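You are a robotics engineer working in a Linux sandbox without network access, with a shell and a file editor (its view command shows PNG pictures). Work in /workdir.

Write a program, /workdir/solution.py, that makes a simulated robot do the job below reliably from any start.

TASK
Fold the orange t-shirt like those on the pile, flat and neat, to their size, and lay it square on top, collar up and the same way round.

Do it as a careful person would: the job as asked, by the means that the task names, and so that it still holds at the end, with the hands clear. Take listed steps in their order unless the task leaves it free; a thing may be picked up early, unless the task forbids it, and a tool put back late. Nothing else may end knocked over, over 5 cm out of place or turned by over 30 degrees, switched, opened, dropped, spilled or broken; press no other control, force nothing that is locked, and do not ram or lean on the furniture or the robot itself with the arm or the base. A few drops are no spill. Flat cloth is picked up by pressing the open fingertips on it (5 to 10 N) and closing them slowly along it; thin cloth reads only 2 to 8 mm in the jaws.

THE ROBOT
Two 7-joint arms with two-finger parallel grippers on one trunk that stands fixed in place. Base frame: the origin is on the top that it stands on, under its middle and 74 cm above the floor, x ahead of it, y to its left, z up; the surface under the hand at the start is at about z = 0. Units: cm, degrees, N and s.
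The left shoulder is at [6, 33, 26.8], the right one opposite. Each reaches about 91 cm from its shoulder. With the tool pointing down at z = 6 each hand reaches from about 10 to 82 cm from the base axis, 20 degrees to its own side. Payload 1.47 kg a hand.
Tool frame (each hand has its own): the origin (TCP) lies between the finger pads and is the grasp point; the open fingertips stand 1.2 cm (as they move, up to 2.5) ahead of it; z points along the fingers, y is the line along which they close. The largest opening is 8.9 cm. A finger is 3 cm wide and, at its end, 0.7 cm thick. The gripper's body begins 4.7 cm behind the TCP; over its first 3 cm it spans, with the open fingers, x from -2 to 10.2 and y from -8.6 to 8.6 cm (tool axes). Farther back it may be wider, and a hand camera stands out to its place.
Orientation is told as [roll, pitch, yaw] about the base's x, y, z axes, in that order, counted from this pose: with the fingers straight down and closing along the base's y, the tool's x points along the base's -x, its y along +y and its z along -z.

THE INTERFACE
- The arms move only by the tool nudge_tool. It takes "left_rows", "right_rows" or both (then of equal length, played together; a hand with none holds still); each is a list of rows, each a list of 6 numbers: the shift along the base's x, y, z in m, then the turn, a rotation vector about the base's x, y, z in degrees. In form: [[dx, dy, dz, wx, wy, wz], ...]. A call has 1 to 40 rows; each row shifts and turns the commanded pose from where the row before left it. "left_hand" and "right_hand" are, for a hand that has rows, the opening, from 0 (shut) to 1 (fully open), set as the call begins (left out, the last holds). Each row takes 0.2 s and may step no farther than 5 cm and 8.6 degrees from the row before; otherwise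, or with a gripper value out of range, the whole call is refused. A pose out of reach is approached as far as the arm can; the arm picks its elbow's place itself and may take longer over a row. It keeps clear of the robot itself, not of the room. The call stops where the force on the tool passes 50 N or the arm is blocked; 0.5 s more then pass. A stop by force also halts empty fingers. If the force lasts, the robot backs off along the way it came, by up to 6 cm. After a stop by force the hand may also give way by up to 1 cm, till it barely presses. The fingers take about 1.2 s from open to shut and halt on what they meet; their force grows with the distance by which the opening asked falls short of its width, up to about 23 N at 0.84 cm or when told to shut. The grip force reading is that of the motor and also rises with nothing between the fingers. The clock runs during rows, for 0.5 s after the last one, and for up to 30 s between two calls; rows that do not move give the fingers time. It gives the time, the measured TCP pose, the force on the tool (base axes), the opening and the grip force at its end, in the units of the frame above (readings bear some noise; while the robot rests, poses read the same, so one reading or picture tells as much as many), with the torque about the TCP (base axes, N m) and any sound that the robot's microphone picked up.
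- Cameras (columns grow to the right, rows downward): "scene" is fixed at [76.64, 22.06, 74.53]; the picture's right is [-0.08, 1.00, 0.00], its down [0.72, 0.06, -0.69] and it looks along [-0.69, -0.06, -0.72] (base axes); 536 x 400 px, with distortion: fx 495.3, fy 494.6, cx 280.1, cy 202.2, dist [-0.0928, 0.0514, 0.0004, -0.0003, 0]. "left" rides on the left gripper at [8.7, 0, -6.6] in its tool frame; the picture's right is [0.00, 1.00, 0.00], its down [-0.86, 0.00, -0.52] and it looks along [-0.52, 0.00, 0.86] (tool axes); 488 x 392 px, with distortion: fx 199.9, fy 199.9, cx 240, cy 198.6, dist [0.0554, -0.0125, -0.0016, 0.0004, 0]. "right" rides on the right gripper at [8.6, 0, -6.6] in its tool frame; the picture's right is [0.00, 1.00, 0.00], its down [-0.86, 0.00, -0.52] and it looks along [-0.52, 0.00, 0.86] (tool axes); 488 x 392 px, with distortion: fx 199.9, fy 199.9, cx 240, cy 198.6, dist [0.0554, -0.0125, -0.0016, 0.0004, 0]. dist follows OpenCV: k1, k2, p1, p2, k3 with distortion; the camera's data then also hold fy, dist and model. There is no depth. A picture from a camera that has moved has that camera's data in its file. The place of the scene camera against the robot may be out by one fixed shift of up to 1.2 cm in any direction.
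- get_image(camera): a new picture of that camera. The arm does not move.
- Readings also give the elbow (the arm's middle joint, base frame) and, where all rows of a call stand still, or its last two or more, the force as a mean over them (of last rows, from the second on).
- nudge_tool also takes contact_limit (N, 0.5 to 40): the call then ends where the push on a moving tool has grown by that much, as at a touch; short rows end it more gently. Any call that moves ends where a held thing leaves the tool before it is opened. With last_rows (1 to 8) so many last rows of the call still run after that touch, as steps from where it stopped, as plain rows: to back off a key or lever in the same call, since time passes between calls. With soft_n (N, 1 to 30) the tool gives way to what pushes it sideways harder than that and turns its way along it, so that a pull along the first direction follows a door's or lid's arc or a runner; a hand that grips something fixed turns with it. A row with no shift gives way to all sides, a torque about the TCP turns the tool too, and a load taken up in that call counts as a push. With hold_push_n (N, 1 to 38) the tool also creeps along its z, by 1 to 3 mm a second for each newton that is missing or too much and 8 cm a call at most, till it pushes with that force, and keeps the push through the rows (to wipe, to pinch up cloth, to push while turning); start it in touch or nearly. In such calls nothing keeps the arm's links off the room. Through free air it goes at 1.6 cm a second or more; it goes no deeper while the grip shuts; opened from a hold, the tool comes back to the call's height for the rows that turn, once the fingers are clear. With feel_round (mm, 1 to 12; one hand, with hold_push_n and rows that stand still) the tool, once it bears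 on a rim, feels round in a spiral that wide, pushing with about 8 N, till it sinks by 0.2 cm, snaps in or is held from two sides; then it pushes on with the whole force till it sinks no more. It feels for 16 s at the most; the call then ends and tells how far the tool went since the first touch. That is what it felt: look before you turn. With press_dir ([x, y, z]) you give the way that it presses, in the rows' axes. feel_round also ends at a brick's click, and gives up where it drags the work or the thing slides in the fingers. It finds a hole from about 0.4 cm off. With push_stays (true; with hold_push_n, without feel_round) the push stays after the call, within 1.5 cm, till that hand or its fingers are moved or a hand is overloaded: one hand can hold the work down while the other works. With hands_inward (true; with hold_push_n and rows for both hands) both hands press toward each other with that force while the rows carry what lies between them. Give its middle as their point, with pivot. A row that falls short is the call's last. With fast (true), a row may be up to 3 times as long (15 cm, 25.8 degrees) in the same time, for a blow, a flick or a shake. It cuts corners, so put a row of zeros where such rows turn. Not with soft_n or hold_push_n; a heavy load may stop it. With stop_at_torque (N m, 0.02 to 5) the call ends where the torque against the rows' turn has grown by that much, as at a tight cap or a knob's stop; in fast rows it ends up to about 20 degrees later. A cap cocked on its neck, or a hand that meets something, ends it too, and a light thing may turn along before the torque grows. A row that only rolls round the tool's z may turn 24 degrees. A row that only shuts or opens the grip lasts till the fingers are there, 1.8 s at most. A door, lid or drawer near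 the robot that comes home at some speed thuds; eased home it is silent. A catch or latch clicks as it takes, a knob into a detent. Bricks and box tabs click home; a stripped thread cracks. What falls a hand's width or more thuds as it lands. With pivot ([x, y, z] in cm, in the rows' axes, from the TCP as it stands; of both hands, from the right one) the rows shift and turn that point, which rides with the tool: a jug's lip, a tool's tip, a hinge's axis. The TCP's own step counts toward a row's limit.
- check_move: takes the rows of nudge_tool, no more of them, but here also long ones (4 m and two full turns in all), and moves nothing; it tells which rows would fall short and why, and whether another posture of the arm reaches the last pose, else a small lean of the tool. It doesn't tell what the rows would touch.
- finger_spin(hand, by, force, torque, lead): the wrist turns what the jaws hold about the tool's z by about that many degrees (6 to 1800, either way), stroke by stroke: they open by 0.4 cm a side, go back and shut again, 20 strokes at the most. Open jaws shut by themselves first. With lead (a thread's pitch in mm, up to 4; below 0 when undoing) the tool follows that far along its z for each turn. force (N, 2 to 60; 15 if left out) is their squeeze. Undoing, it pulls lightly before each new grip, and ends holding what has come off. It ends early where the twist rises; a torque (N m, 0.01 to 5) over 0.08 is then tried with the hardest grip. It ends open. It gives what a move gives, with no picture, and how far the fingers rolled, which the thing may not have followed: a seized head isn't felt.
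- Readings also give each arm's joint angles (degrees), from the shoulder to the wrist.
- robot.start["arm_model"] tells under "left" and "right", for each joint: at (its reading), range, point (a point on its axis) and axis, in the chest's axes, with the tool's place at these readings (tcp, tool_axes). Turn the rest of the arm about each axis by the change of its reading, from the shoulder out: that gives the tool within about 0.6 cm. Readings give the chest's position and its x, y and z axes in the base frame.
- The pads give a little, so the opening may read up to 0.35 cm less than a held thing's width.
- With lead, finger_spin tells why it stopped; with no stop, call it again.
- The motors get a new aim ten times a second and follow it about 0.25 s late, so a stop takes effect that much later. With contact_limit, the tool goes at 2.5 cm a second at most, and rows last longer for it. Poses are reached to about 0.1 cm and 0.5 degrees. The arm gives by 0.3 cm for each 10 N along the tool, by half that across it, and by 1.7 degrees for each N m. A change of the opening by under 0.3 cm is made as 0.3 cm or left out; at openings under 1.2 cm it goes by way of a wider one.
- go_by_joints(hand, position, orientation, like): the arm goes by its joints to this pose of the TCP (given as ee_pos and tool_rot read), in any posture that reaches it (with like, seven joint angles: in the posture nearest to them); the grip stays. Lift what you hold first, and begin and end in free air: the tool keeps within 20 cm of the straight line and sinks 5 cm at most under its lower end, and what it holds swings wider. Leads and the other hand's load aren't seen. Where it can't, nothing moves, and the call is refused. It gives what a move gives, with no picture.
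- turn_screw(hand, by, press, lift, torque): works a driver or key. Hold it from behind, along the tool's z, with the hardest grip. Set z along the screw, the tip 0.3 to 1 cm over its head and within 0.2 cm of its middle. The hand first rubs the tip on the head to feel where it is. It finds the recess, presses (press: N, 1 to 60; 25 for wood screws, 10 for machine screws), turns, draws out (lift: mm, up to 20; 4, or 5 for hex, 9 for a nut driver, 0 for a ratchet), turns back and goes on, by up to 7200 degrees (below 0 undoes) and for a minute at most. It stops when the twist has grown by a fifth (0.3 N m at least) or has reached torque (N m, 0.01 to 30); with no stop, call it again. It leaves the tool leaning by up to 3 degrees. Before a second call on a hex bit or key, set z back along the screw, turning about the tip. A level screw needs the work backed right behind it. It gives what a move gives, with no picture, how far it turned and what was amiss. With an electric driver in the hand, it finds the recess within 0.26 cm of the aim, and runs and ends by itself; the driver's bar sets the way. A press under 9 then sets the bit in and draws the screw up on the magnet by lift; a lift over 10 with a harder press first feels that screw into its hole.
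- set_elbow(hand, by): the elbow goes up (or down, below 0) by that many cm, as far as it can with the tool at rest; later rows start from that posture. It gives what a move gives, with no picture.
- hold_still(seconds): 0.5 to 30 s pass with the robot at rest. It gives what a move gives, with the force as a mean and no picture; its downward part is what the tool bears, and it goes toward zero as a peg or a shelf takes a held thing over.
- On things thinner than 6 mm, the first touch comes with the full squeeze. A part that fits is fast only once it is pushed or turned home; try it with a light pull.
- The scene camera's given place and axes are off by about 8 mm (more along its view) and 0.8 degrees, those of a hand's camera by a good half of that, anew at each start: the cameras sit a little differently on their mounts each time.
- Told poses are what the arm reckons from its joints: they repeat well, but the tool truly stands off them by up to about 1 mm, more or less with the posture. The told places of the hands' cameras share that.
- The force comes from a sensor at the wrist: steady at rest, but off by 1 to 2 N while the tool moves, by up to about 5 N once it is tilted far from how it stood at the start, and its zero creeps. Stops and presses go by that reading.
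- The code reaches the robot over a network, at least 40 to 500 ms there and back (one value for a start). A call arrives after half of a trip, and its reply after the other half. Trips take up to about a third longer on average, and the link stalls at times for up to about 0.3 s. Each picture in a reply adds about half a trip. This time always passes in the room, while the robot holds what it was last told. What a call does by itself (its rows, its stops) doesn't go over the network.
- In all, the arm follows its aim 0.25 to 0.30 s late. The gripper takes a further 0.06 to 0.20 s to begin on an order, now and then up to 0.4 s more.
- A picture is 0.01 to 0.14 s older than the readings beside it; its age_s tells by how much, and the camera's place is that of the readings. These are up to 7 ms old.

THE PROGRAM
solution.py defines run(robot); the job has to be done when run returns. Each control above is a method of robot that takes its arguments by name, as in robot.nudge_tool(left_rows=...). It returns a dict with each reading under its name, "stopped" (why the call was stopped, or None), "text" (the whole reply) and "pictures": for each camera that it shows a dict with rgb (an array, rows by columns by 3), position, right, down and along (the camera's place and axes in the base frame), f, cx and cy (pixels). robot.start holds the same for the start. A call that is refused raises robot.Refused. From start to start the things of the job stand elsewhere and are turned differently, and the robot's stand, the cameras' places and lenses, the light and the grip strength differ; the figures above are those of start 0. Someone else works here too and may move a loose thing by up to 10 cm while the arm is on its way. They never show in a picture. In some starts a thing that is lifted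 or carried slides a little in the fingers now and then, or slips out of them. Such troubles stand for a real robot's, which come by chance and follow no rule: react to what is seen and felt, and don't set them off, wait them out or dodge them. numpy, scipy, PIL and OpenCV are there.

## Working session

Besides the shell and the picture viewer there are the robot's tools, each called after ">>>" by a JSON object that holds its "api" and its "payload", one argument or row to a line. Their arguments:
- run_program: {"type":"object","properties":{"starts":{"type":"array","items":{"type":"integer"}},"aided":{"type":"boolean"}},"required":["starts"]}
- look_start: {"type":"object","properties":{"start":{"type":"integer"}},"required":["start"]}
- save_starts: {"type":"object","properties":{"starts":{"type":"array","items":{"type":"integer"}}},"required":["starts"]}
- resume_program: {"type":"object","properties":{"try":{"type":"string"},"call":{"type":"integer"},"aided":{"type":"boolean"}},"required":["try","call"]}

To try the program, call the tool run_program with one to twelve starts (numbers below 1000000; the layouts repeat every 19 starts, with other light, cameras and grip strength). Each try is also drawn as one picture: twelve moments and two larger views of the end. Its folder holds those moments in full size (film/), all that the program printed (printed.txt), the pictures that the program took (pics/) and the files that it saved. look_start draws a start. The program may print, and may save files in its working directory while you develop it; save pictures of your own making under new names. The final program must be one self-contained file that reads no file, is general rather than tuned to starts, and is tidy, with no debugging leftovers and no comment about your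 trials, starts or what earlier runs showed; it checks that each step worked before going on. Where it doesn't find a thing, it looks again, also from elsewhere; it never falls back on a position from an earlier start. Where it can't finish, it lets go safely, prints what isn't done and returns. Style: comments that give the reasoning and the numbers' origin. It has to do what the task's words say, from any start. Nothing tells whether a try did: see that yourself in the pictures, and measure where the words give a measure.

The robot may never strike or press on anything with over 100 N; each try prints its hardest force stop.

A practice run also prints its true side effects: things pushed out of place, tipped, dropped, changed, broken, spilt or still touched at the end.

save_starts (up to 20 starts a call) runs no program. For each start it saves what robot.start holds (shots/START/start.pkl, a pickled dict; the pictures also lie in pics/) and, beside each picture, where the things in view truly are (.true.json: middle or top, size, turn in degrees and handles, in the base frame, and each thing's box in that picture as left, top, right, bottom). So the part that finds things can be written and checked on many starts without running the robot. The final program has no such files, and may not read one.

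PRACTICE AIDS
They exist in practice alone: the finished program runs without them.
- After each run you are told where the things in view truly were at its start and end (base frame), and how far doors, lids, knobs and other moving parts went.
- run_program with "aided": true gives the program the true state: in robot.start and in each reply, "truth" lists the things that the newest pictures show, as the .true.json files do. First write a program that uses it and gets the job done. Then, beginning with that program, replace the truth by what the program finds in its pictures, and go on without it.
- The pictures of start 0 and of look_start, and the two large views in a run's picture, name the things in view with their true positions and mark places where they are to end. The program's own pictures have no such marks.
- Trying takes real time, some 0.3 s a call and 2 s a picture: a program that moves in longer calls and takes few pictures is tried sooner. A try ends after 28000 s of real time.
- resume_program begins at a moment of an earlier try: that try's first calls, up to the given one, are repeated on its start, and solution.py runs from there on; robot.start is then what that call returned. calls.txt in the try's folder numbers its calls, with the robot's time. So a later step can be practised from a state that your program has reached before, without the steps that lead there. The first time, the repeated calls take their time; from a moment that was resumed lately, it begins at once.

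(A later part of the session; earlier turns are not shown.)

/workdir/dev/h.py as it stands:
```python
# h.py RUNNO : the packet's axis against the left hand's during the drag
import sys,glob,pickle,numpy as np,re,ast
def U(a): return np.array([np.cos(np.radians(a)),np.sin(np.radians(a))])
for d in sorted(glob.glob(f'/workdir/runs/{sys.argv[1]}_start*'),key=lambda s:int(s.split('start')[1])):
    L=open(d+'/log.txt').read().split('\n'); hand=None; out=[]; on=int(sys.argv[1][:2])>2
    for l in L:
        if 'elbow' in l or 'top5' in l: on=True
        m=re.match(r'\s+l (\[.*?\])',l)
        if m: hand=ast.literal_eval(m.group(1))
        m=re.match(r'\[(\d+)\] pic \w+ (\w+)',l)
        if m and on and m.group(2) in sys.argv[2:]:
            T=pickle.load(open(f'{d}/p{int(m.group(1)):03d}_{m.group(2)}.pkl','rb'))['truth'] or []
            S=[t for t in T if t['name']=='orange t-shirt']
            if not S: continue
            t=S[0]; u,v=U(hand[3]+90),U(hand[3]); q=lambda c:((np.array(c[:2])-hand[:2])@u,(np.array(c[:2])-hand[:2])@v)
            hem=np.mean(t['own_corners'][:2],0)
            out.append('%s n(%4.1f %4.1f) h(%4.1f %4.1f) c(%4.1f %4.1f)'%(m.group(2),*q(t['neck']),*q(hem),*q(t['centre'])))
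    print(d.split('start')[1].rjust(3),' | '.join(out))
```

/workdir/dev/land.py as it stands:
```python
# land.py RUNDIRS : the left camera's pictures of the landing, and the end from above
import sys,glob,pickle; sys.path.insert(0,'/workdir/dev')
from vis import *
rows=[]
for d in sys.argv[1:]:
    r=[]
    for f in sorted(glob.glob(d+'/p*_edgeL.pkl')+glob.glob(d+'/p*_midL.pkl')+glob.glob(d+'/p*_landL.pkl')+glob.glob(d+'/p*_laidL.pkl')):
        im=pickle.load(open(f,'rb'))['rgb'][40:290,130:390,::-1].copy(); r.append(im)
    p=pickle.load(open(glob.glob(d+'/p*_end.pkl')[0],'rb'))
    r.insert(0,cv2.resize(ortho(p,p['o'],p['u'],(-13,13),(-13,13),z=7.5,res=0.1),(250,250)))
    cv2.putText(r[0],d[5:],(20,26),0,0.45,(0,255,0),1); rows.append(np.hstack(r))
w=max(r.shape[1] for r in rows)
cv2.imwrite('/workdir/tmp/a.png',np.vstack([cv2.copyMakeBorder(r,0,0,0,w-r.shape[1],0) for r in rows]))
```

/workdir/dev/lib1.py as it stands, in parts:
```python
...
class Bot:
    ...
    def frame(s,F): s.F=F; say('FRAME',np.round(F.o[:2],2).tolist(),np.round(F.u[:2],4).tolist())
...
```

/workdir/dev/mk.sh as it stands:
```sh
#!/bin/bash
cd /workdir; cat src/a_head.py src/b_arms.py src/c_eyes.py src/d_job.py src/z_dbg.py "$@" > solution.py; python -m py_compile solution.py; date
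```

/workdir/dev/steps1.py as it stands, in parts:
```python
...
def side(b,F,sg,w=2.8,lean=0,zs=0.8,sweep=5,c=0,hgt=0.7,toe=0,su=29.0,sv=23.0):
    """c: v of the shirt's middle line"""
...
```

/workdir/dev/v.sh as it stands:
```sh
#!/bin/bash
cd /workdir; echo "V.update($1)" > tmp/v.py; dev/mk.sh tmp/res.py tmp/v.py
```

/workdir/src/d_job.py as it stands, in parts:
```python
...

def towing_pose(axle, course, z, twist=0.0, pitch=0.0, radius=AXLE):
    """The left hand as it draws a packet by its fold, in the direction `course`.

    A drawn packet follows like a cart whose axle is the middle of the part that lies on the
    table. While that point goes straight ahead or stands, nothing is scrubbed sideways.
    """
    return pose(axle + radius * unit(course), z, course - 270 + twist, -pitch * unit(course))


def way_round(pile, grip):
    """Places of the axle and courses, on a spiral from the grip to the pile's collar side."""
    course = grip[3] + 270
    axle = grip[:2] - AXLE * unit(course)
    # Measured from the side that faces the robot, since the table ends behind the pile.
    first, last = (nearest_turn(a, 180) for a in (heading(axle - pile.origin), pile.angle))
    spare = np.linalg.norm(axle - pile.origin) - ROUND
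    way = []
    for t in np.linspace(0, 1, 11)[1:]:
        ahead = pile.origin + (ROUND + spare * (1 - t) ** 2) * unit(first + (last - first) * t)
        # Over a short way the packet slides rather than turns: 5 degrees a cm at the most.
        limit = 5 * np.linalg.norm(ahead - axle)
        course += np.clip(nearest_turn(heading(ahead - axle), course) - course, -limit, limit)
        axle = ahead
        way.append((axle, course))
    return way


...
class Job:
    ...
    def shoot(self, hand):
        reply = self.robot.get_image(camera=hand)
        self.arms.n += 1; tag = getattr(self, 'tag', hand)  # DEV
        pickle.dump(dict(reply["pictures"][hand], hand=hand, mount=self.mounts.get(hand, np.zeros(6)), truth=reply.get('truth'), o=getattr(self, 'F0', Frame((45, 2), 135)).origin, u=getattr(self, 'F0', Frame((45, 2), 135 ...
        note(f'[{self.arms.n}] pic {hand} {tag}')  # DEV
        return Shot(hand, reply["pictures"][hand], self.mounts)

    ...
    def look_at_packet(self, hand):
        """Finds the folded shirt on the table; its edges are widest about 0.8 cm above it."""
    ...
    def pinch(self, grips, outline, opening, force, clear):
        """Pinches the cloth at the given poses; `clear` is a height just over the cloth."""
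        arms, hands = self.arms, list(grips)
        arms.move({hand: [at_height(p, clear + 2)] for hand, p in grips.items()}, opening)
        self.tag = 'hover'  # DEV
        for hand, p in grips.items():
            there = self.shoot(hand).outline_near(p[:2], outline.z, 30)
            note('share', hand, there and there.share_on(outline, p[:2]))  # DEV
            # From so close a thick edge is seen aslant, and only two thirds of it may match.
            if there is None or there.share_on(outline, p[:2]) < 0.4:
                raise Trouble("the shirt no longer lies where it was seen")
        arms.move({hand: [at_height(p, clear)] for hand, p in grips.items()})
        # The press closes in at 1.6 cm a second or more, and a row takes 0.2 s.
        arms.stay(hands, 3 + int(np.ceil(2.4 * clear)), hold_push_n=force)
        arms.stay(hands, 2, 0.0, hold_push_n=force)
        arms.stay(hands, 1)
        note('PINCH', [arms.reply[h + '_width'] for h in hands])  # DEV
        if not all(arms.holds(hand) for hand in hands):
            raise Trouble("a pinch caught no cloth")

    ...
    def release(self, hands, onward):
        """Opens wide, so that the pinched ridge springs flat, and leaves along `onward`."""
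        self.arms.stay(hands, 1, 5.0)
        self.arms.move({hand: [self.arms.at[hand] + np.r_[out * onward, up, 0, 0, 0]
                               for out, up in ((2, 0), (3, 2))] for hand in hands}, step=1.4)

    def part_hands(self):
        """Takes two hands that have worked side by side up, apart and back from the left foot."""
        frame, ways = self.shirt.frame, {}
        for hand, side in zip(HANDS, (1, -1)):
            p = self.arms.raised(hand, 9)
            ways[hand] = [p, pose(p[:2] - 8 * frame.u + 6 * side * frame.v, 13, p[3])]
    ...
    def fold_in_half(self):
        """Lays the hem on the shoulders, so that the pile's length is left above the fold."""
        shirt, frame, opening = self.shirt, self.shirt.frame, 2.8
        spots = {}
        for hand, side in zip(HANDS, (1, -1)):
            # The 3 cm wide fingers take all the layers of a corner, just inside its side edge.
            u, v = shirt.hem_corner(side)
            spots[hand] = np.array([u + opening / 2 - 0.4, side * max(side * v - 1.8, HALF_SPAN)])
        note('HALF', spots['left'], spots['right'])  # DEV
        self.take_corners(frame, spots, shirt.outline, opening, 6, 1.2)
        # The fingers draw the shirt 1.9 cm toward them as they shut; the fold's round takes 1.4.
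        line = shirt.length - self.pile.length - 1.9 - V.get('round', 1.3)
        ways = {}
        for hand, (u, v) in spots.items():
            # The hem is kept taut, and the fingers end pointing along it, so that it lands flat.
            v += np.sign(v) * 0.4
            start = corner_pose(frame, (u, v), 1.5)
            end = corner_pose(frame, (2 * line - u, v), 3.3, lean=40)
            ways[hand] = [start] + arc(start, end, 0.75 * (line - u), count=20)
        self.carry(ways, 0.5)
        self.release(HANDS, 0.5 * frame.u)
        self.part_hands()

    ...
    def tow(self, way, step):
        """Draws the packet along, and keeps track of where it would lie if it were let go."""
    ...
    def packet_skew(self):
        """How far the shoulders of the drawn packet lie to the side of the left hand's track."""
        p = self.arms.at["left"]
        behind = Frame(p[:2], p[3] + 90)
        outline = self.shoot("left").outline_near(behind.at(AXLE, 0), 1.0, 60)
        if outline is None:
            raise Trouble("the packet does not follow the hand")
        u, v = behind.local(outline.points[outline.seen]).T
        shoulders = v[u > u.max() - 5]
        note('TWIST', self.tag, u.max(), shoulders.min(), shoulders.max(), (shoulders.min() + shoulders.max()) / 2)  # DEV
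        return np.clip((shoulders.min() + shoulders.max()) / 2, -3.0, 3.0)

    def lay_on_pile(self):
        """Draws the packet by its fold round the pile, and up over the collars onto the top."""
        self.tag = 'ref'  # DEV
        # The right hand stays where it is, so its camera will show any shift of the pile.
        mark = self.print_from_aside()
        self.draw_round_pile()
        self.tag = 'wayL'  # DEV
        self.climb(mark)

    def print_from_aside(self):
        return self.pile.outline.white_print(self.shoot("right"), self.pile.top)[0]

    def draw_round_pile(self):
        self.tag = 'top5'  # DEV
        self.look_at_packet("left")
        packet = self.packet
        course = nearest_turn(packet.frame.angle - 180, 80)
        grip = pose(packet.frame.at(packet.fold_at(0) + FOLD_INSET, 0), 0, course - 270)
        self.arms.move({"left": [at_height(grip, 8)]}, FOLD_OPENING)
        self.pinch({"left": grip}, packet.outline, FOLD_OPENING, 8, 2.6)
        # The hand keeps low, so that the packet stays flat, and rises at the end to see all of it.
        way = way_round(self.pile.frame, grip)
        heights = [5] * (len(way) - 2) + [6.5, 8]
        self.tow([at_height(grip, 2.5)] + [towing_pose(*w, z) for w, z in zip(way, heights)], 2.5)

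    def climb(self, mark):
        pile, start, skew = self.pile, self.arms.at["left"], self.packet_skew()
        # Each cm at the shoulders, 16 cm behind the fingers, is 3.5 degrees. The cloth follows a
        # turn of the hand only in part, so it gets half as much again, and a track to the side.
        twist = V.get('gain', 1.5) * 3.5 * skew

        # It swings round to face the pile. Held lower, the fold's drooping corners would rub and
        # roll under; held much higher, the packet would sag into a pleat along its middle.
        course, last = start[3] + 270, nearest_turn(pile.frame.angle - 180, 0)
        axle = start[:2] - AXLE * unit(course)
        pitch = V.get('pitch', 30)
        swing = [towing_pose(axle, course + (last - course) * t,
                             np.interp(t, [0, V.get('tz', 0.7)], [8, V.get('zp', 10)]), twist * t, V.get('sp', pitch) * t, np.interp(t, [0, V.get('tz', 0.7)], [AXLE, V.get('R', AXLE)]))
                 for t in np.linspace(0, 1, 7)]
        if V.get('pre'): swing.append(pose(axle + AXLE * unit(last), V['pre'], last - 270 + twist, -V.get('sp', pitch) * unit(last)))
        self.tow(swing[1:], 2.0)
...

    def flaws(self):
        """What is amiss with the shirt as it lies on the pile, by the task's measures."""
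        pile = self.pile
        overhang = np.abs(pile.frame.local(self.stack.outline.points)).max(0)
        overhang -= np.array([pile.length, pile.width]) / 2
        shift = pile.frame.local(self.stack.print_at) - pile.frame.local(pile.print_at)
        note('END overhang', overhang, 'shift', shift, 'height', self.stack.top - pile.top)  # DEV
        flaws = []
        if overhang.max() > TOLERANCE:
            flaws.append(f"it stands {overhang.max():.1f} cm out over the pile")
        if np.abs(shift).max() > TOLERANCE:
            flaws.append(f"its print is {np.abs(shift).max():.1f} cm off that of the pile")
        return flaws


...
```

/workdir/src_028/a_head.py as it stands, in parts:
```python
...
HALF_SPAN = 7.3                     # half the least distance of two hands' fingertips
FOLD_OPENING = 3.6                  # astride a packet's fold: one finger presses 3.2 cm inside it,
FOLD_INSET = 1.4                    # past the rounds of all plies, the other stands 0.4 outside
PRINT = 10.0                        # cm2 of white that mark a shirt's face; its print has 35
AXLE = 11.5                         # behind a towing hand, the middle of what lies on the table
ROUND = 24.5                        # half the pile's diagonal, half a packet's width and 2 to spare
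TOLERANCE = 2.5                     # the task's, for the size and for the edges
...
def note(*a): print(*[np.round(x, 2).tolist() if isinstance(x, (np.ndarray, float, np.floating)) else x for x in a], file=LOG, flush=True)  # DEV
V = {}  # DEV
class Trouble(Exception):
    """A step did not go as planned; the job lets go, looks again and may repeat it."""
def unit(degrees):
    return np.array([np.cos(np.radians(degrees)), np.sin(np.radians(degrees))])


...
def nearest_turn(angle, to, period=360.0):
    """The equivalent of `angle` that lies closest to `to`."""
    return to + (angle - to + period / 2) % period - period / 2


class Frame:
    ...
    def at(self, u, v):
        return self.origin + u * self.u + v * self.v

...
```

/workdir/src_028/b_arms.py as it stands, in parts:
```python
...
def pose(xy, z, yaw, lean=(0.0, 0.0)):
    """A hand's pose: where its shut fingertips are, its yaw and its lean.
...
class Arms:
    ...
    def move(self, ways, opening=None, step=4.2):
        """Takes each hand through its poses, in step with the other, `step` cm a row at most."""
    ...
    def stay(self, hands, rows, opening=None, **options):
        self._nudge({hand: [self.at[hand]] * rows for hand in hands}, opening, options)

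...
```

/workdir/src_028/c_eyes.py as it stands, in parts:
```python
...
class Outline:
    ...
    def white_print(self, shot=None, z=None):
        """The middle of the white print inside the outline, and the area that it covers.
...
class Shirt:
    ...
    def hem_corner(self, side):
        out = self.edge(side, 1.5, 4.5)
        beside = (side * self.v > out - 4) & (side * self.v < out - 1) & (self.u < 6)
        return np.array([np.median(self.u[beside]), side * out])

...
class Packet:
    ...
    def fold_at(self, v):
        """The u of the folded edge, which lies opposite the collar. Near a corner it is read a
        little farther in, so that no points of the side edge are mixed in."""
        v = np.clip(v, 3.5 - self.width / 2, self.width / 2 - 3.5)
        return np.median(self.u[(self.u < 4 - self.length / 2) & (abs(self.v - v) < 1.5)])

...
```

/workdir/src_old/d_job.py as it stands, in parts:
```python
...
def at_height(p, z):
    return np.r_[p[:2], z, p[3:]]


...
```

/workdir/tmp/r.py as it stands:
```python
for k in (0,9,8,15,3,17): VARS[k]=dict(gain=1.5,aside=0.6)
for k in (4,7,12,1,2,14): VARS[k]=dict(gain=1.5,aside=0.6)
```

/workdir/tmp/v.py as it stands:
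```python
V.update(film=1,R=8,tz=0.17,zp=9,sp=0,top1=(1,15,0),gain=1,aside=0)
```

>>> {"api": "resume_program", "payload": {
  "try": "028_start221",
  "call": 120,
  "aided": true
}}

```text
start 221: the program ran to its end; ended at 216 s after 15 calls; force stops 0; side effects: none; picture: runs/043_start221/film.png
truly, at the start (base frame, cm): orange t-shirt middle [33.0, 12.6, 0.2], its own corners (two of the hem, then the upper outer ends) [[58.2, 8.6, 0.2], [36.7, -12.5, 0.3], [9.5, 3.7, 0.3], [42.3, 36.0, 0.3]], the middle of its top edge [20.4, 25.5, 0.2], 100% lying open; folded orange t-shirt middle [65.0, 47.5, 5.1], turned 55.0 degrees; folded orange t-shirt middle [64.4, 47.7, 3.0], turned 57.0 degrees; folded orange t-shirt middle [64.5, 46.9, 1.0], turned 54.0 degrees
truly, at the end (base frame, cm): orange t-shirt middle [66.1, 46.6, 7.6], its own corners (two of the hem, then the upper outer ends) [[58.3, 49.0, 6.8], [60.6, 53.5, 7.0], [63.3, 44.7, 7.2], [66.5, 50.9, 8.4]], the middle of its top edge [57.8, 53.6, 7.0], 28% lying open; folded orange t-shirt middle [65.0, 47.5, 5.1], turned 55.0 degrees; folded orange t-shirt middle [64.4, 47.7, 3.0], turned 57.0 degrees; folded orange t-shirt middle [64.5, 46.9, 1.0], turned 54.0 degrees
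```

```bash
cd /workdir; dev/v.sh "film=1,R=8,tz=0.17,zp=9,sp=0,top1=(1,15,0),gain=1,aside=0"
```

```text
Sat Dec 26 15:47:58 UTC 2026
```

>>> {"api": "resume_program", "payload": {
  "try": "028_start214",
  "call": 120,
  "aided": true
}}

```text
start 214: the program ran to its end; ended at 231 s after 15 calls; force stops 0; side effects: none; picture: runs/044_start214/film.png
truly, at the start (base frame, cm): orange t-shirt middle [33.1, 20.1, 0.2], its own corners (two of the hem, then the upper outer ends) [[58.2, 16.2, 0.2], [36.9, -5.1, 0.3], [9.7, 11.0, 0.3], [42.3, 43.5, 0.3]], the middle of its top edge [20.4, 32.8, 0.2], 100% lying open; folded orange t-shirt middle [61.8, 43.8, 5.1], turned 17.0 degrees; folded orange t-shirt middle [62.2, 44.2, 3.0], turned 18.0 degrees; folded orange t-shirt middle [61.9, 43.3, 1.0], turned 16.0 degrees
truly, at the end (base frame, cm): orange t-shirt middle [62.3, 42.9, 7.2], its own corners (two of the hem, then the upper outer ends) [[55.8, 50.2, 6.8], [64.8, 53.4, 6.8], [57.7, 44.0, 7.0], [65.9, 46.9, 7.5]], the middle of its top edge [59.7, 52.7, 6.3], 29% lying open; folded orange t-shirt middle [61.8, 43.8, 5.1], turned 17.0 degrees; folded orange t-shirt middle [62.2, 44.2, 3.0], turned 18.0 degrees; folded orange t-shirt middle [61.9, 43.3, 1.0], turned 16.0 degrees
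```

>>> {"api": "resume_program", "payload": {
  "try": "028_start221",
  "call": 120,
  "aided": true
}}

```text
start 221: the program ran to its end; ended at 216 s after 15 calls; force stops 0; side effects: none; picture: runs/045_start221/film.png
truly, at the start (base frame, cm): orange t-shirt middle [33.0, 12.6, 0.2], its own corners (two of the hem, then the upper outer ends) [[58.2, 8.6, 0.2], [36.7, -12.5, 0.3], [9.5, 3.7, 0.3], [42.3, 36.0, 0.3]], the middle of its top edge [20.4, 25.5, 0.2], 100% lying open; folded orange t-shirt middle [65.0, 47.5, 5.1], turned 55.0 degrees; folded orange t-shirt middle [64.4, 47.7, 3.0], turned 57.0 degrees; folded orange t-shirt middle [64.5, 46.9, 1.0], turned 54.0 degrees
truly, at the end (base frame, cm): orange t-shirt middle [66.8, 47.4, 7.5], its own corners (two of the hem, then the upper outer ends) [[59.0, 50.1, 6.9], [62.4, 55.4, 6.8], [63.9, 45.7, 7.4], [67.6, 51.6, 8.1]], the middle of its top edge [59.1, 55.0, 6.3], 28% lying open; folded orange t-shirt middle [65.0, 47.5, 5.1], turned 55.0 degrees; folded orange t-shirt middle [64.4, 47.7, 3.0], turned 57.0 degrees; folded orange t-shirt middle [64.5, 46.9, 1.0], turned 54.0 degrees
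```

```bash
cd /workdir; python dev/land.py runs/04[2-5]_*; python dev/tuck.py '04[2-5]'; sed -i 's/on=False/on=int(sys.argv[1][:2])>2/' dev/h.py; python dev/h.py '04[2-5]' wayL edgeL midL laidL
```

```text
042 0.00:17.7/17.1
043 0.00:16.7/17.2
044 0.00:17.2/17.6
045 0.00:16.2/18.0
moved after laying [] 4Traceback (most recent call last):
  File "/workdir/dev/h.py", line 15, in <module>
    t=S[0]; u,v=U(hand[3]+90),U(hand[3]); q=lambda c:((np.array(c[:2])-hand[:2])@u,(np.array(c[:2])-hand[:2])@v)
                  ~~~~^^^
TypeError: 'NoneType' object is not subscriptable
```

View /workdir/tmp/a.png

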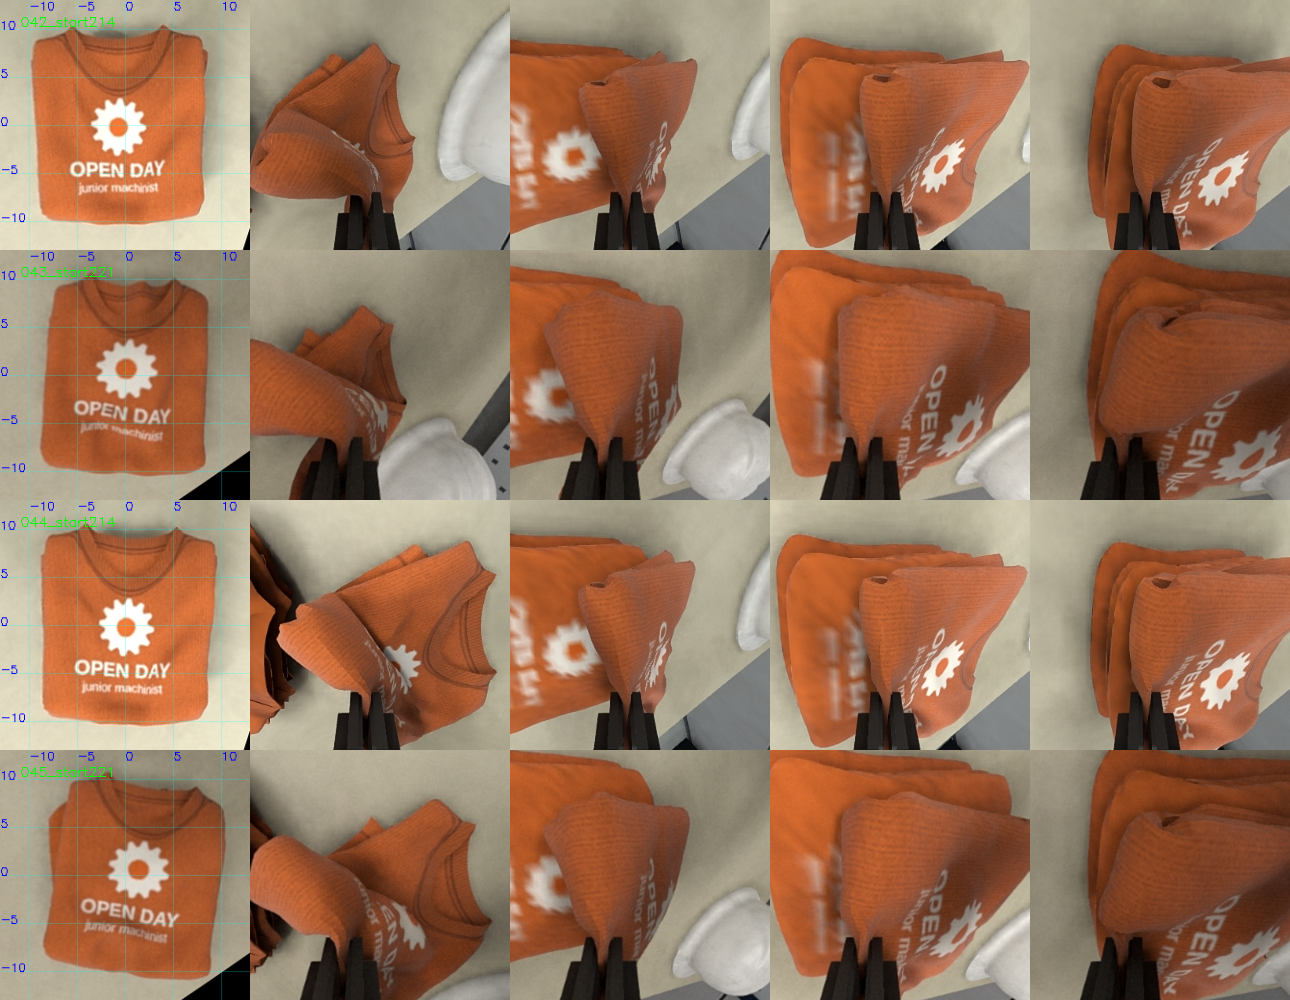

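```bash
cd /workdir; cp src_028/d_job.py src/d_job.py; python - <<'E'
s=open('src/a_head.py').read()
s=s.replace("AXLE = 11.5                         # behind a towing hand, the middle of what lies on the table\n","")
open('src/a_head.py','w').write(s)
s=open('src/d_job.py').read()
def rep(a,b):
    global s
    assert s.count(a)==1,a
    s=s.replace(a,b)
a=s.index("def towing_pose("); b=s.index("    # Measured from the side that faces the robot")
s=s[:a]+'''def drawbar(z):
    """How far behind a hand that tows at the height z the packet bears on the table.

    A drawn packet follows like a cart whose axle is the middle of the part that lies on the
    table. That part begins 4 cm behind the hand and ends with what the lift leaves of the packet.
    """
    return np.interp(z, [5, 9], [V.get('ax5', 11.0), V.get('ax9', 8.3)])


def towing_pose(axle, course, z, twist=0.0):
    """The left hand as it draws a packet by its fold, in the direction `course`.

    While the axle goes straight ahead or stands, nothing is scrubbed sideways, which would kink
    the fold beside the fingers and make a corner droop.
    """
    return pose(axle + drawbar(z) * unit(course), z, course - 270 + twist)


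def way_round(pile, grip):
    """Places of the axle and courses, on a spiral from the grip to the pile's collar side."""
    course = grip[3] + 270
    axle = grip[:2] - drawbar(0) * unit(course)
'''+s[b:]
rep('''        arms.stay(hands, 2, 0.0, hold_push_n=force)
''','''        if any(abs(arms.reply[hand + "_force"][2] - force) > 3 for hand in hands):
            arms.stay(hands, 3, hold_push_n=force)
        arms.stay(hands, 2, 0.0, hold_push_n=force)
''')
rep('''        """Opens wide, so that the pinched ridge springs flat, and leaves along `onward`."""
        self.arms.stay(hands, 1, 5.0)
        self.arms.move({hand: [self.arms.at[hand] + np.r_[out * onward, up, 0, 0, 0]
                               for out, up in ((2, 0), (3, 2))] for hand in hands}, step=1.4)
''','''        """Opens wide, so that the pinched ridge springs flat, and leaves along `onward`.

        Cloth can cling to a fingertip and would be dragged off its place; a twist of the hand to
        either side, just over the cloth, drops it where it belongs.
        """
        self.arms.stay(hands, 1, 5.0)
        stations = [(2, 0, 0), (3, 2, 0), (3, 4.6, 0), (3, 4.6, 30), (3, 4.6, -30), (3, 4.6, 0)]
        self.arms.move({hand: [self.arms.at[hand] + np.r_[out * onward, up, turn, 0, 0]
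                               for out, up, turn in stations] for hand in hands}, step=1.4)
''')
rep('''            u, v = shirt.hem_corner(side)
            spots[hand] =''','''            u, v = shirt.hem_corner(side)
            if side * v < HALF_SPAN - 1:
                raise Trouble("a side lies too far in")
            spots[hand] =''')
rep("behind.at(AXLE, 0)","behind.at(drawbar(p[2]), 0)")
a=s.index("    def lay_on_pile(self):"); b=s.index("    def flaws(self):")
s=s[:a]+'''    def lay_on_pile(self):
        """Draws the packet by its fold round the pile, and up over the collars onto the top."""
        pile = self.pile
        self.tag = 'ref'  # DEV
        # The right hand stays where it is, so its camera will show any shift of the pile.
        mark = pile.outline.white_print(self.shoot("right"), pile.top)[0]
        axle, course = self.draw_round_pile()
        self.tag = 'wayL'  # DEV
        skew = self.packet_skew()
        # Each cm at the shoulders, 16 cm behind the fingers, is 3.5 degrees. The cloth follows a
        # turn of the hand only in part, so it gets half as much again, and a track to the side.
        twist = V.get('gain', 1.5) * 3.5 * skew

        # It swings round to face the pile. Held lower, the fold's drooping corners would rub and
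        # roll under; held much higher, the packet would sag into a pleat along its middle.
        last = nearest_turn(pile.frame.angle - 180, 0)
        swing = [towing_pose(axle, course + (last - course) * t, 9, twist * t)
                 for t in np.linspace(0, 1, 7)]
        self.tow(swing[1:], 2.0)
        self.tag = 'edge'  # DEV
        shift = pile.outline.white_print(self.shoot("right"), pile.top)[0] - mark
        note('STILL', shift)  # DEV
        self.tag = 'edgeL'; self.packet_skew()  # DEV
        if np.linalg.norm(shift) > 1.2:
            self.tow(swing[-2::-1], 2.0)
            raise Trouble("the pile no longer stands where it was seen")

        # Held high, the packet hardly rubs on the top shirt, which would slide along. The fingers
        # point back along the packet, so that they bend no dent into it, and they end as far
        # inside the pile's edge as they hold the packet inside its fold.
        end = 1.3 - pile.length / 2
        stations = [(pile.length / 2 - 2, 1, 8.5, 15), (0, 1, 8.5, 30),
                    (end + 3.4, 0.5, 4.5, 30), (end, 0.2, 2.2, 30)]
        way = [pose(pile.frame.at(u, -V.get('aside', 0.6) * v * skew), pile.top + z, last - 270 + twist,
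                    lean * pile.frame.u) for u, v, z, lean in stations]
        self.tow(way[:2], 1.6); way = way[2:]; self.tag = 'mid'; self.shoot('right'); self.tag = 'midL'; self.shoot('left')  # DEV
        self.tow(way, 1.6)
        self.F0 = pile.frame; self.tag = 'laidL'; self.shoot('left')  # DEV
        self.release(["left"], np.zeros(2))

    def draw_round_pile(self):
        """Takes the packet by the middle of its fold to the pile's collar side.

        Returns where its axle then is, and its course.
        """
        self.tag = 'top5'  # DEV
        self.look_at_packet("left")
        packet = self.packet
        course = nearest_turn(packet.frame.angle - 180, 80)
        grip = pose(packet.frame.at(packet.fold_at(0) + FOLD_INSET, 0), 0, course - 270)
        self.arms.move({"left": [at_height(grip, 8)]}, FOLD_OPENING)
        self.pinch({"left": grip}, packet.outline, FOLD_OPENING, 8, 2.6)
        # The hand keeps low, so that the packet stays flat, and rises at the end to see all of it.
        way = way_round(self.pile.frame, grip)
        heights = [5] * (len(way) - 2) + [7, 9]
        self.tow([at_height(grip, 2.5)] + [towing_pose(*w, z) for w, z in zip(way, heights)], 2.5)
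        return way[-1]

'''+s[b:]
rep('''        flaws = []
        if overhang''','''        misfit = max(abs(self.packet.width - pile.width), abs(self.packet.length - pile.length))
        flaws = []
        if misfit > TOLERANCE:
            flaws.append(f"its size is {misfit:.1f} cm off that of the pile")
        if overhang''')
open('src/d_job.py','w').write(s)
E
echo > tmp/r.py; dev/mk.sh tmp/r.py; dev/sum.sh 028 '^PACKET top5' | grep PACKET
```

```text
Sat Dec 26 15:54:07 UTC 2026
PACKET top5 [43.26, 23.64] 318.71 size 18.74 20.84 fill 0.88 print [-0.32, 0.57] 26.649999618530273
PACKET top5 [43.93, 20.07] 319.45 size 18.2 19.79 fill 0.9 print [-1.6, -0.35] 30.309999465942383
PACKET top5 [41.59, 19.44] 321.16 size 18.46 19.95 fill 0.88 print [-0.61, 0.02] 27.25
PACKET top5 [42.13, 21.74] 321.43 size 18.0 21.1 fill 0.91 print [-0.69, -0.36] 28.950000762939453
PACKET top5 [42.28, 23.13] 319.55 size 18.96 20.88 fill 0.89 print [-0.87, -0.15] 28.65999984741211
PACKET top5 [40.84, 15.83] 309.42 size 18.82 20.14 fill 0.88 print [-1.11, -0.43] 28.84000015258789
PACKET top5 [41.77, 21.21] 313.75 size 18.68 21.16 fill 0.88 print [-1.25, -0.09] 30.31999969482422
PACKET top5 [41.35, 22.41] 323.65 size 18.03 21.11 fill 0.91 print [-1.15, -0.17] 30.229999542236328
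PACKET top5 [41.89, 20.0] 316.98 size 18.93 20.94 fill 0.88 print [-1.0, -0.2] 30.459999084472656
PACKET top5 [46.7, 18.92] 314.31 size 18.32 21.37 fill 0.89 print [-0.49, -0.12] 28.139999389648438
PACKET top5 [44.05, 21.6] 317.75 size 18.72 20.86 fill 0.87 print [-0.98, -0.59] 26.5
```

>>> {"api": "run_program", "payload": {
  "starts": [198,199,205,210,211,213,214,216,220,221,222,227],
  "aided": true
}}

```text
start 198: the program ran to its end; ended at 299 s after 157 calls; force stops 0; side effects: none; picture: runs/046_start198/film.png
truly, at the start (base frame, cm): orange t-shirt middle [34.3, 15.1, 0.2], its own corners (two of the hem, then the upper outer ends) [[59.2, 10.4, 0.2], [37.2, -10.1, 0.3], [10.5, 6.8, 0.3], [44.2, 38.2, 0.3]], the middle of its top edge [22.0, 28.3, 0.2], 100% lying open; folded orange t-shirt middle [65.7, 46.2, 5.1], turned 35.0 degrees; folded orange t-shirt middle [65.5, 46.8, 3.0], turned 37.0 degrees; folded orange t-shirt middle [65.5, 45.9, 1.0], turned 34.0 degrees
truly, at the end (base frame, cm): orange t-shirt middle [66.6, 44.9, 7.3], its own corners (two of the hem, then the upper outer ends) [[57.8, 48.3, 6.9], [65.8, 54.7, 7.0], [62.8, 44.2, 6.8], [67.6, 49.5, 7.2]], the middle of its top edge [60.3, 53.8, 6.3], 30% lying open; folded orange t-shirt middle [65.7, 46.2, 5.1], turned 35.0 degrees; folded orange t-shirt middle [65.5, 46.8, 3.0], turned 37.0 degrees; folded orange t-shirt middle [65.5, 45.9, 1.0], turned 34.0 degrees
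Trouble: the pile is not to be seen as a whole.
The shirt lies folded on the pile.

start 199: the program ran to its end; ended at 287 s after 144 calls; force stops 0; side effects: none; picture: runs/046_start199/film.png
truly, at the start (base frame, cm): orange t-shirt middle [32.3, 13.0, 0.2], its own corners (two of the hem, then the upper outer ends) [[57.6, 10.1, 0.2], [37.1, -11.9, 0.3], [9.2, 3.1, 0.3], [40.6, 36.8, 0.3]], the middle of its top edge [19.1, 25.3, 0.2], 100% lying open; folded orange t-shirt middle [64.7, 41.3, 5.1], turned 57.0 degrees; folded orange t-shirt middle [64.1, 41.5, 3.0], turned 58.0 degrees; folded orange t-shirt middle [64.3, 40.7, 1.0], turned 56.0 degrees
truly, at the end (base frame, cm): orange t-shirt middle [65.7, 40.6, 7.3], its own corners (two of the hem, then the upper outer ends) [[55.6, 42.5, 6.9], [60.5, 49.9, 6.9], [61.1, 38.3, 7.0], [65.5, 43.5, 7.6]], the middle of its top edge [57.6, 46.3, 6.5], 28% lying open; folded orange t-shirt middle [64.7, 41.3, 5.1], turned 57.0 degrees; folded orange t-shirt middle [64.1, 41.5, 3.0], turned 58.0 degrees; folded orange t-shirt middle [64.3, 40.7, 1.0], turned 56.0 degrees
The shirt lies folded on the pile.

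start 205: the program ran to its end; ended at 238 s after 144 calls; force stops 0; side effects: none; picture: runs/046_start205/film.png
truly, at the start (base frame, cm): orange t-shirt middle [29.2, 11.5, 0.2], its own corners (two of the hem, then the upper outer ends) [[54.5, 9.2, 0.2], [34.5, -13.4, 0.3], [6.4, 1.0, 0.3], [36.9, 35.4, 0.3]], the middle of its top edge [15.7, 23.5, 0.2], 100% lying open; folded orange t-shirt middle [62.2, 41.4, 5.1], turned 77.0 degrees; folded orange t-shirt middle [62.1, 41.8, 3.0], turned 78.0 degrees; folded orange t-shirt middle [62.4, 41.1, 1.0], turned 75.0 degrees; hard hat middle [43.1, 84.2, 7.0], turned 125.0 degrees
truly, at the end (base frame, cm): orange t-shirt middle [63.2, 41.0, 7.3], its own corners (two of the hem, then the upper outer ends) [[53.1, 39.6, 7.0], [55.0, 48.4, 6.6], [58.7, 38.6, 6.9], [62.5, 44.2, 7.8]], the middle of its top edge [54.2, 45.0, 6.5], 28% lying open; folded orange t-shirt middle [62.2, 41.4, 5.1], turned 77.0 degrees; folded orange t-shirt middle [62.1, 41.8, 3.0], turned 78.0 degrees; folded orange t-shirt middle [62.4, 41.1, 1.0], turned 75.0 degrees
The shirt lies folded on the pile.

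start 210: the program ran to its end; ended at 257 s after 145 calls; force stops 0; side effects: none; picture: runs/046_start210/film.png
truly, at the start (base frame, cm): orange t-shirt middle [30.2, 14.2, 0.2], its own corners (two of the hem, then the upper outer ends) [[55.7, 13.8, 0.2], [37.4, -10.2, 0.3], [8.2, 2.1, 0.3], [36.2, 38.7, 0.3]], the middle of its top edge [15.9, 25.2, 0.2], 100% lying open; folded orange t-shirt middle [66.7, 46.0, 5.1], turned 20.0 degrees; folded orange t-shirt middle [67.0, 46.4, 3.0], turned 21.0 degrees; folded orange t-shirt middle [66.7, 45.6, 1.0], turned 18.0 degrees; hard hat middle [46.6, 87.7, 7.0], turned 125.0 degrees
truly, at the end (base frame, cm): orange t-shirt middle [66.4, 44.9, 7.3], its own corners (two of the hem, then the upper outer ends) [[57.2, 50.4, 6.8], [67.8, 55.4, 6.7], [63.0, 45.1, 7.4], [68.9, 48.8, 7.9]], the middle of its top edge [63.6, 54.8, 6.3], 30% lying open; folded orange t-shirt middle [66.7, 46.0, 5.1], turned 20.0 degrees; folded orange t-shirt middle [67.0, 46.4, 3.0], turned 21.0 degrees; folded orange t-shirt middle [66.7, 45.6, 1.0], turned 18.0 degrees
The shirt lies folded on the pile.

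start 211: the program ran to its end; ended at 236 s after 146 calls; force stops 0; side effects: none; picture: runs/046_start211/film.png
truly, at the start (base frame, cm): orange t-shirt middle [30.4, 15.2, 0.2], its own corners (two of the hem, then the upper outer ends) [[55.8, 13.8, 0.2], [36.6, -9.4, 0.3], [7.9, 3.9, 0.3], [37.2, 39.4, 0.3]], the middle of its top edge [16.5, 26.7, 0.2], 100% lying open; folded orange t-shirt middle [63.5, 45.1, 5.1], turned 43.0 degrees; folded orange t-shirt middle [63.2, 45.7, 3.0], turned 44.0 degrees; folded orange t-shirt middle [63.2, 44.8, 1.0], turned 42.0 degrees
truly, at the end (base frame, cm): orange t-shirt middle [63.8, 44.3, 7.2], its own corners (two of the hem, then the upper outer ends) [[55.1, 47.9, 7.0], [60.5, 53.0, 6.9], [58.6, 43.1, 7.2], [64.6, 49.7, 7.8]], the middle of its top edge [57.3, 52.3, 6.3], 28% lying open; folded orange t-shirt middle [63.5, 45.1, 5.1], turned 43.0 degrees; folded orange t-shirt middle [63.2, 45.7, 3.0], turned 44.0 degrees; folded orange t-shirt middle [63.2, 44.8, 1.0], turned 42.0 degrees
The shirt lies folded on the pile.

start 213: the program ran to its end; ended at 288 s after 145 calls; force stops 0; side effects: none; picture: runs/046_start213/film.png
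truly, at the start (base frame, cm): orange t-shirt middle [30.1, 12.8, 0.2], its own corners (two of the hem, then the upper outer ends) [[54.5, 5.7, 0.2], [30.6, -12.6, 0.3], [5.7, 6.9, 0.3], [42.3, 34.9, 0.3]], the middle of its top edge [19.2, 27.1, 0.2], 100% lying open; folded orange t-shirt middle [59.7, 40.7, 5.1], turned 19.0 degrees; folded orange t-shirt middle [60.0, 41.0, 3.0], turned 20.0 degrees; folded orange t-shirt middle [59.7, 40.2, 1.0], turned 17.0 degrees
truly, at the end (base frame, cm): orange t-shirt middle [59.9, 40.1, 7.2], its own corners (two of the hem, then the upper outer ends) [[54.2, 47.9, 7.0], [61.2, 49.9, 6.9], [54.5, 41.3, 7.1], [63.4, 43.6, 8.0]], the middle of its top edge [56.9, 49.7, 6.9], 28% lying open; folded orange t-shirt middle [59.7, 40.7, 5.1], turned 19.0 degrees; folded orange t-shirt middle [60.0, 41.0, 3.0], turned 20.0 degrees; folded orange t-shirt middle [59.7, 40.2, 1.0], turned 17.0 degrees
The shirt lies folded on the pile.

start 214: the program ran to its end; ended at 267 s after 145 calls; force stops 0; side effects: none; picture: runs/046_start214/film.png
truly, at the start (base frame, cm): orange t-shirt middle [33.1, 20.1, 0.2], its own corners (two of the hem, then the upper outer ends) [[58.2, 16.2, 0.2], [36.9, -5.1, 0.3], [9.7, 11.0, 0.3], [42.3, 43.5, 0.3]], the middle of its top edge [20.4, 32.8, 0.2], 100% lying open; folded orange t-shirt middle [61.8, 43.8, 5.1], turned 17.0 degrees; folded orange t-shirt middle [62.2, 44.2, 3.0], turned 18.0 degrees; folded orange t-shirt middle [61.9, 43.3, 1.0], turned 16.0 degrees
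truly, at the end (base frame, cm): orange t-shirt middle [62.0, 42.6, 7.3], its own corners (two of the hem, then the upper outer ends) [[54.6, 47.7, 6.6], [64.5, 52.0, 6.6], [56.9, 45.3, 6.9], [62.5, 46.1, 6.9]], the middle of its top edge [59.3, 53.3, 6.2], 30% lying open; folded orange t-shirt middle [61.8, 43.8, 5.1], turned 17.0 degrees; folded orange t-shirt middle [62.2, 44.2, 3.0], turned 18.0 degrees; folded orange t-shirt middle [61.9, 43.3, 1.0], turned 16.0 degrees
Not done: the shirt is on the pile, but its size is 2.6 cm off that of the pile.

start 216: the program ran to its end; ended at 278 s after 161 calls; force stops 0; side effects: none; picture: runs/046_start216/film.png
truly, at the start (base frame, cm): orange t-shirt middle [31.2, 16.9, 0.2], its own corners (two of the hem, then the upper outer ends) [[56.6, 17.8, 0.2], [39.6, -7.1, 0.3], [9.9, 3.6, 0.3], [35.9, 41.6, 0.3]], the middle of its top edge [16.3, 27.1, 0.2], 100% lying open; folded orange t-shirt middle [63.0, 44.6, 5.1], turned 65.0 degrees; folded orange t-shirt middle [62.4, 44.7, 3.0], turned 66.0 degrees; folded orange t-shirt middle [62.7, 44.0, 1.0], turned 64.0 degrees
truly, at the end (base frame, cm): orange t-shirt middle [63.8, 44.6, 7.3], its own corners (two of the hem, then the upper outer ends) [[54.6, 44.3, 6.9], [58.0, 52.7, 6.6], [60.9, 41.6, 7.0], [63.0, 49.1, 7.4]], the middle of its top edge [54.3, 49.3, 6.2], 29% lying open; folded orange t-shirt middle [63.0, 44.6, 5.1], turned 65.0 degrees; folded orange t-shirt middle [62.4, 44.7, 3.0], turned 66.0 degrees; folded orange t-shirt middle [62.7, 44.0, 1.0], turned 64.0 degrees
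Trouble: a pinch did not take all plies of the fold.
The shirt lies folded on the pile.

start 220: the program ran to its end; ended at 262 s after 146 calls; force stops 0; side effects: none; picture: runs/046_start220/film.png
truly, at the start (base frame, cm): orange t-shirt middle [30.8, 15.2, 0.2], its own corners (two of the hem, then the upper outer ends) [[56.1, 12.8, 0.2], [36.1, -9.6, 0.3], [7.9, 4.8, 0.3], [38.6, 39.2, 0.3]], the middle of its top edge [17.4, 27.2, 0.2], 100% lying open; folded orange t-shirt middle [64.2, 40.9, 5.1], turned 18.0 degrees; folded orange t-shirt middle [64.6, 41.2, 3.0], turned 19.0 degrees; folded orange t-shirt middle [64.3, 40.5, 1.0], turned 16.0 degrees
truly, at the end (base frame, cm): orange t-shirt middle [64.5, 40.3, 7.2], its own corners (two of the hem, then the upper outer ends) [[58.3, 48.3, 6.9], [66.2, 50.2, 7.0], [59.9, 41.2, 7.1], [67.7, 44.4, 7.6]], the middle of its top edge [60.8, 49.5, 8.5], 29% lying open; folded orange t-shirt middle [64.2, 40.9, 5.1], turned 18.0 degrees; folded orange t-shirt middle [64.6, 41.2, 3.0], turned 19.0 degrees; folded orange t-shirt middle [64.3, 40.5, 1.0], turned 16.0 degrees
The shirt lies folded on the pile.

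start 221: the program ran to its end; ended at 253 s after 145 calls; force stops 0; side effects: none; picture: runs/046_start221/film.png
truly, at the start (base frame, cm): orange t-shirt middle [33.0, 12.6, 0.2], its own corners (two of the hem, then the upper outer ends) [[58.2, 8.6, 0.2], [36.7, -12.5, 0.3], [9.5, 3.7, 0.3], [42.3, 36.0, 0.3]], the middle of its top edge [20.4, 25.5, 0.2], 100% lying open; folded orange t-shirt middle [65.0, 47.5, 5.1], turned 55.0 degrees; folded orange t-shirt middle [64.4, 47.7, 3.0], turned 57.0 degrees; folded orange t-shirt middle [64.5, 46.9, 1.0], turned 54.0 degrees
truly, at the end (base frame, cm): orange t-shirt middle [65.6, 46.8, 7.3], its own corners (two of the hem, then the upper outer ends) [[55.7, 47.6, 6.8], [60.6, 54.9, 6.8], [62.1, 44.7, 6.9], [65.4, 51.6, 7.4]], the middle of its top edge [57.4, 53.1, 6.3], 29% lying open; folded orange t-shirt middle [65.0, 47.5, 5.1], turned 55.0 degrees; folded orange t-shirt middle [64.4, 47.7, 3.0], turned 57.0 degrees; folded orange t-shirt middle [64.5, 46.9, 1.0], turned 54.0 degrees
The shirt lies folded on the pile.

start 222: the program ran to its end; ended at 245 s after 144 calls; force stops 0; side effects: none; picture: runs/046_start222/film.png
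truly, at the start (base frame, cm): orange t-shirt middle [28.4, 13.6, 0.2], its own corners (two of the hem, then the upper outer ends) [[53.6, 10.2, 0.2], [32.7, -11.5, 0.3], [5.2, 4.0, 0.3], [37.1, 37.2, 0.3]], the middle of its top edge [15.5, 26.1, 0.2], 100% lying open; folded orange t-shirt middle [59.8, 35.0, 5.1], turned 77.0 degrees; folded orange t-shirt middle [59.7, 35.5, 3.0], turned 78.0 degrees; folded orange t-shirt middle [60.1, 34.7, 1.0], turned 75.0 degrees; hard hat middle [43.1, 84.2, 7.0], turned 125.0 degrees
truly, at the end (base frame, cm): orange t-shirt middle [60.8, 34.6, 7.3], its own corners (two of the hem, then the upper outer ends) [[51.2, 32.3, 6.9], [52.3, 38.8, 6.9], [57.6, 30.5, 7.1], [59.9, 39.5, 7.4]], the middle of its top edge [51.0, 37.8, 7.1], 28% lying open; folded orange t-shirt middle [59.8, 35.0, 5.1], turned 77.0 degrees; folded orange t-shirt middle [59.7, 35.5, 3.0], turned 78.0 degrees; folded orange t-shirt middle [60.1, 34.7, 1.0], turned 75.0 degrees
The shirt lies folded on the pile.

start 227: the program ran to its end; ended at 245 s after 145 calls; force stops 0; side effects: none; picture: runs/046_start227/film.png
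truly, at the start (base frame, cm): orange t-shirt middle [30.6, 14.5, 0.2], its own corners (two of the hem, then the upper outer ends) [[55.9, 11.7, 0.2], [35.5, -10.5, 0.3], [7.6, 4.4, 0.3], [38.8, 38.3, 0.3]], the middle of its top edge [17.4, 26.7, 0.2], 100% lying open; folded orange t-shirt middle [64.7, 46.8, 5.1], turned 38.0 degrees; folded orange t-shirt middle [64.6, 47.4, 3.0], turned 39.0 degrees; folded orange t-shirt middle [64.6, 46.5, 1.0], turned 36.0 degrees
truly, at the end (base frame, cm): orange t-shirt middle [65.2, 46.0, 7.2], its own corners (two of the hem, then the upper outer ends) [[57.2, 52.0, 7.0], [63.7, 56.3, 6.9], [62.3, 44.9, 7.0], [66.0, 49.1, 7.4]], the middle of its top edge [58.9, 53.4, 6.7], 29% lying open; folded orange t-shirt middle [64.8, 46.8, 5.1], turned 38.0 degrees; folded orange t-shirt middle [64.6, 47.4, 3.0], turned 39.0 degrees; folded orange t-shirt middle [64.6, 46.5, 1.0], turned 36.0 degrees
The shirt lies folded on the pile.
```

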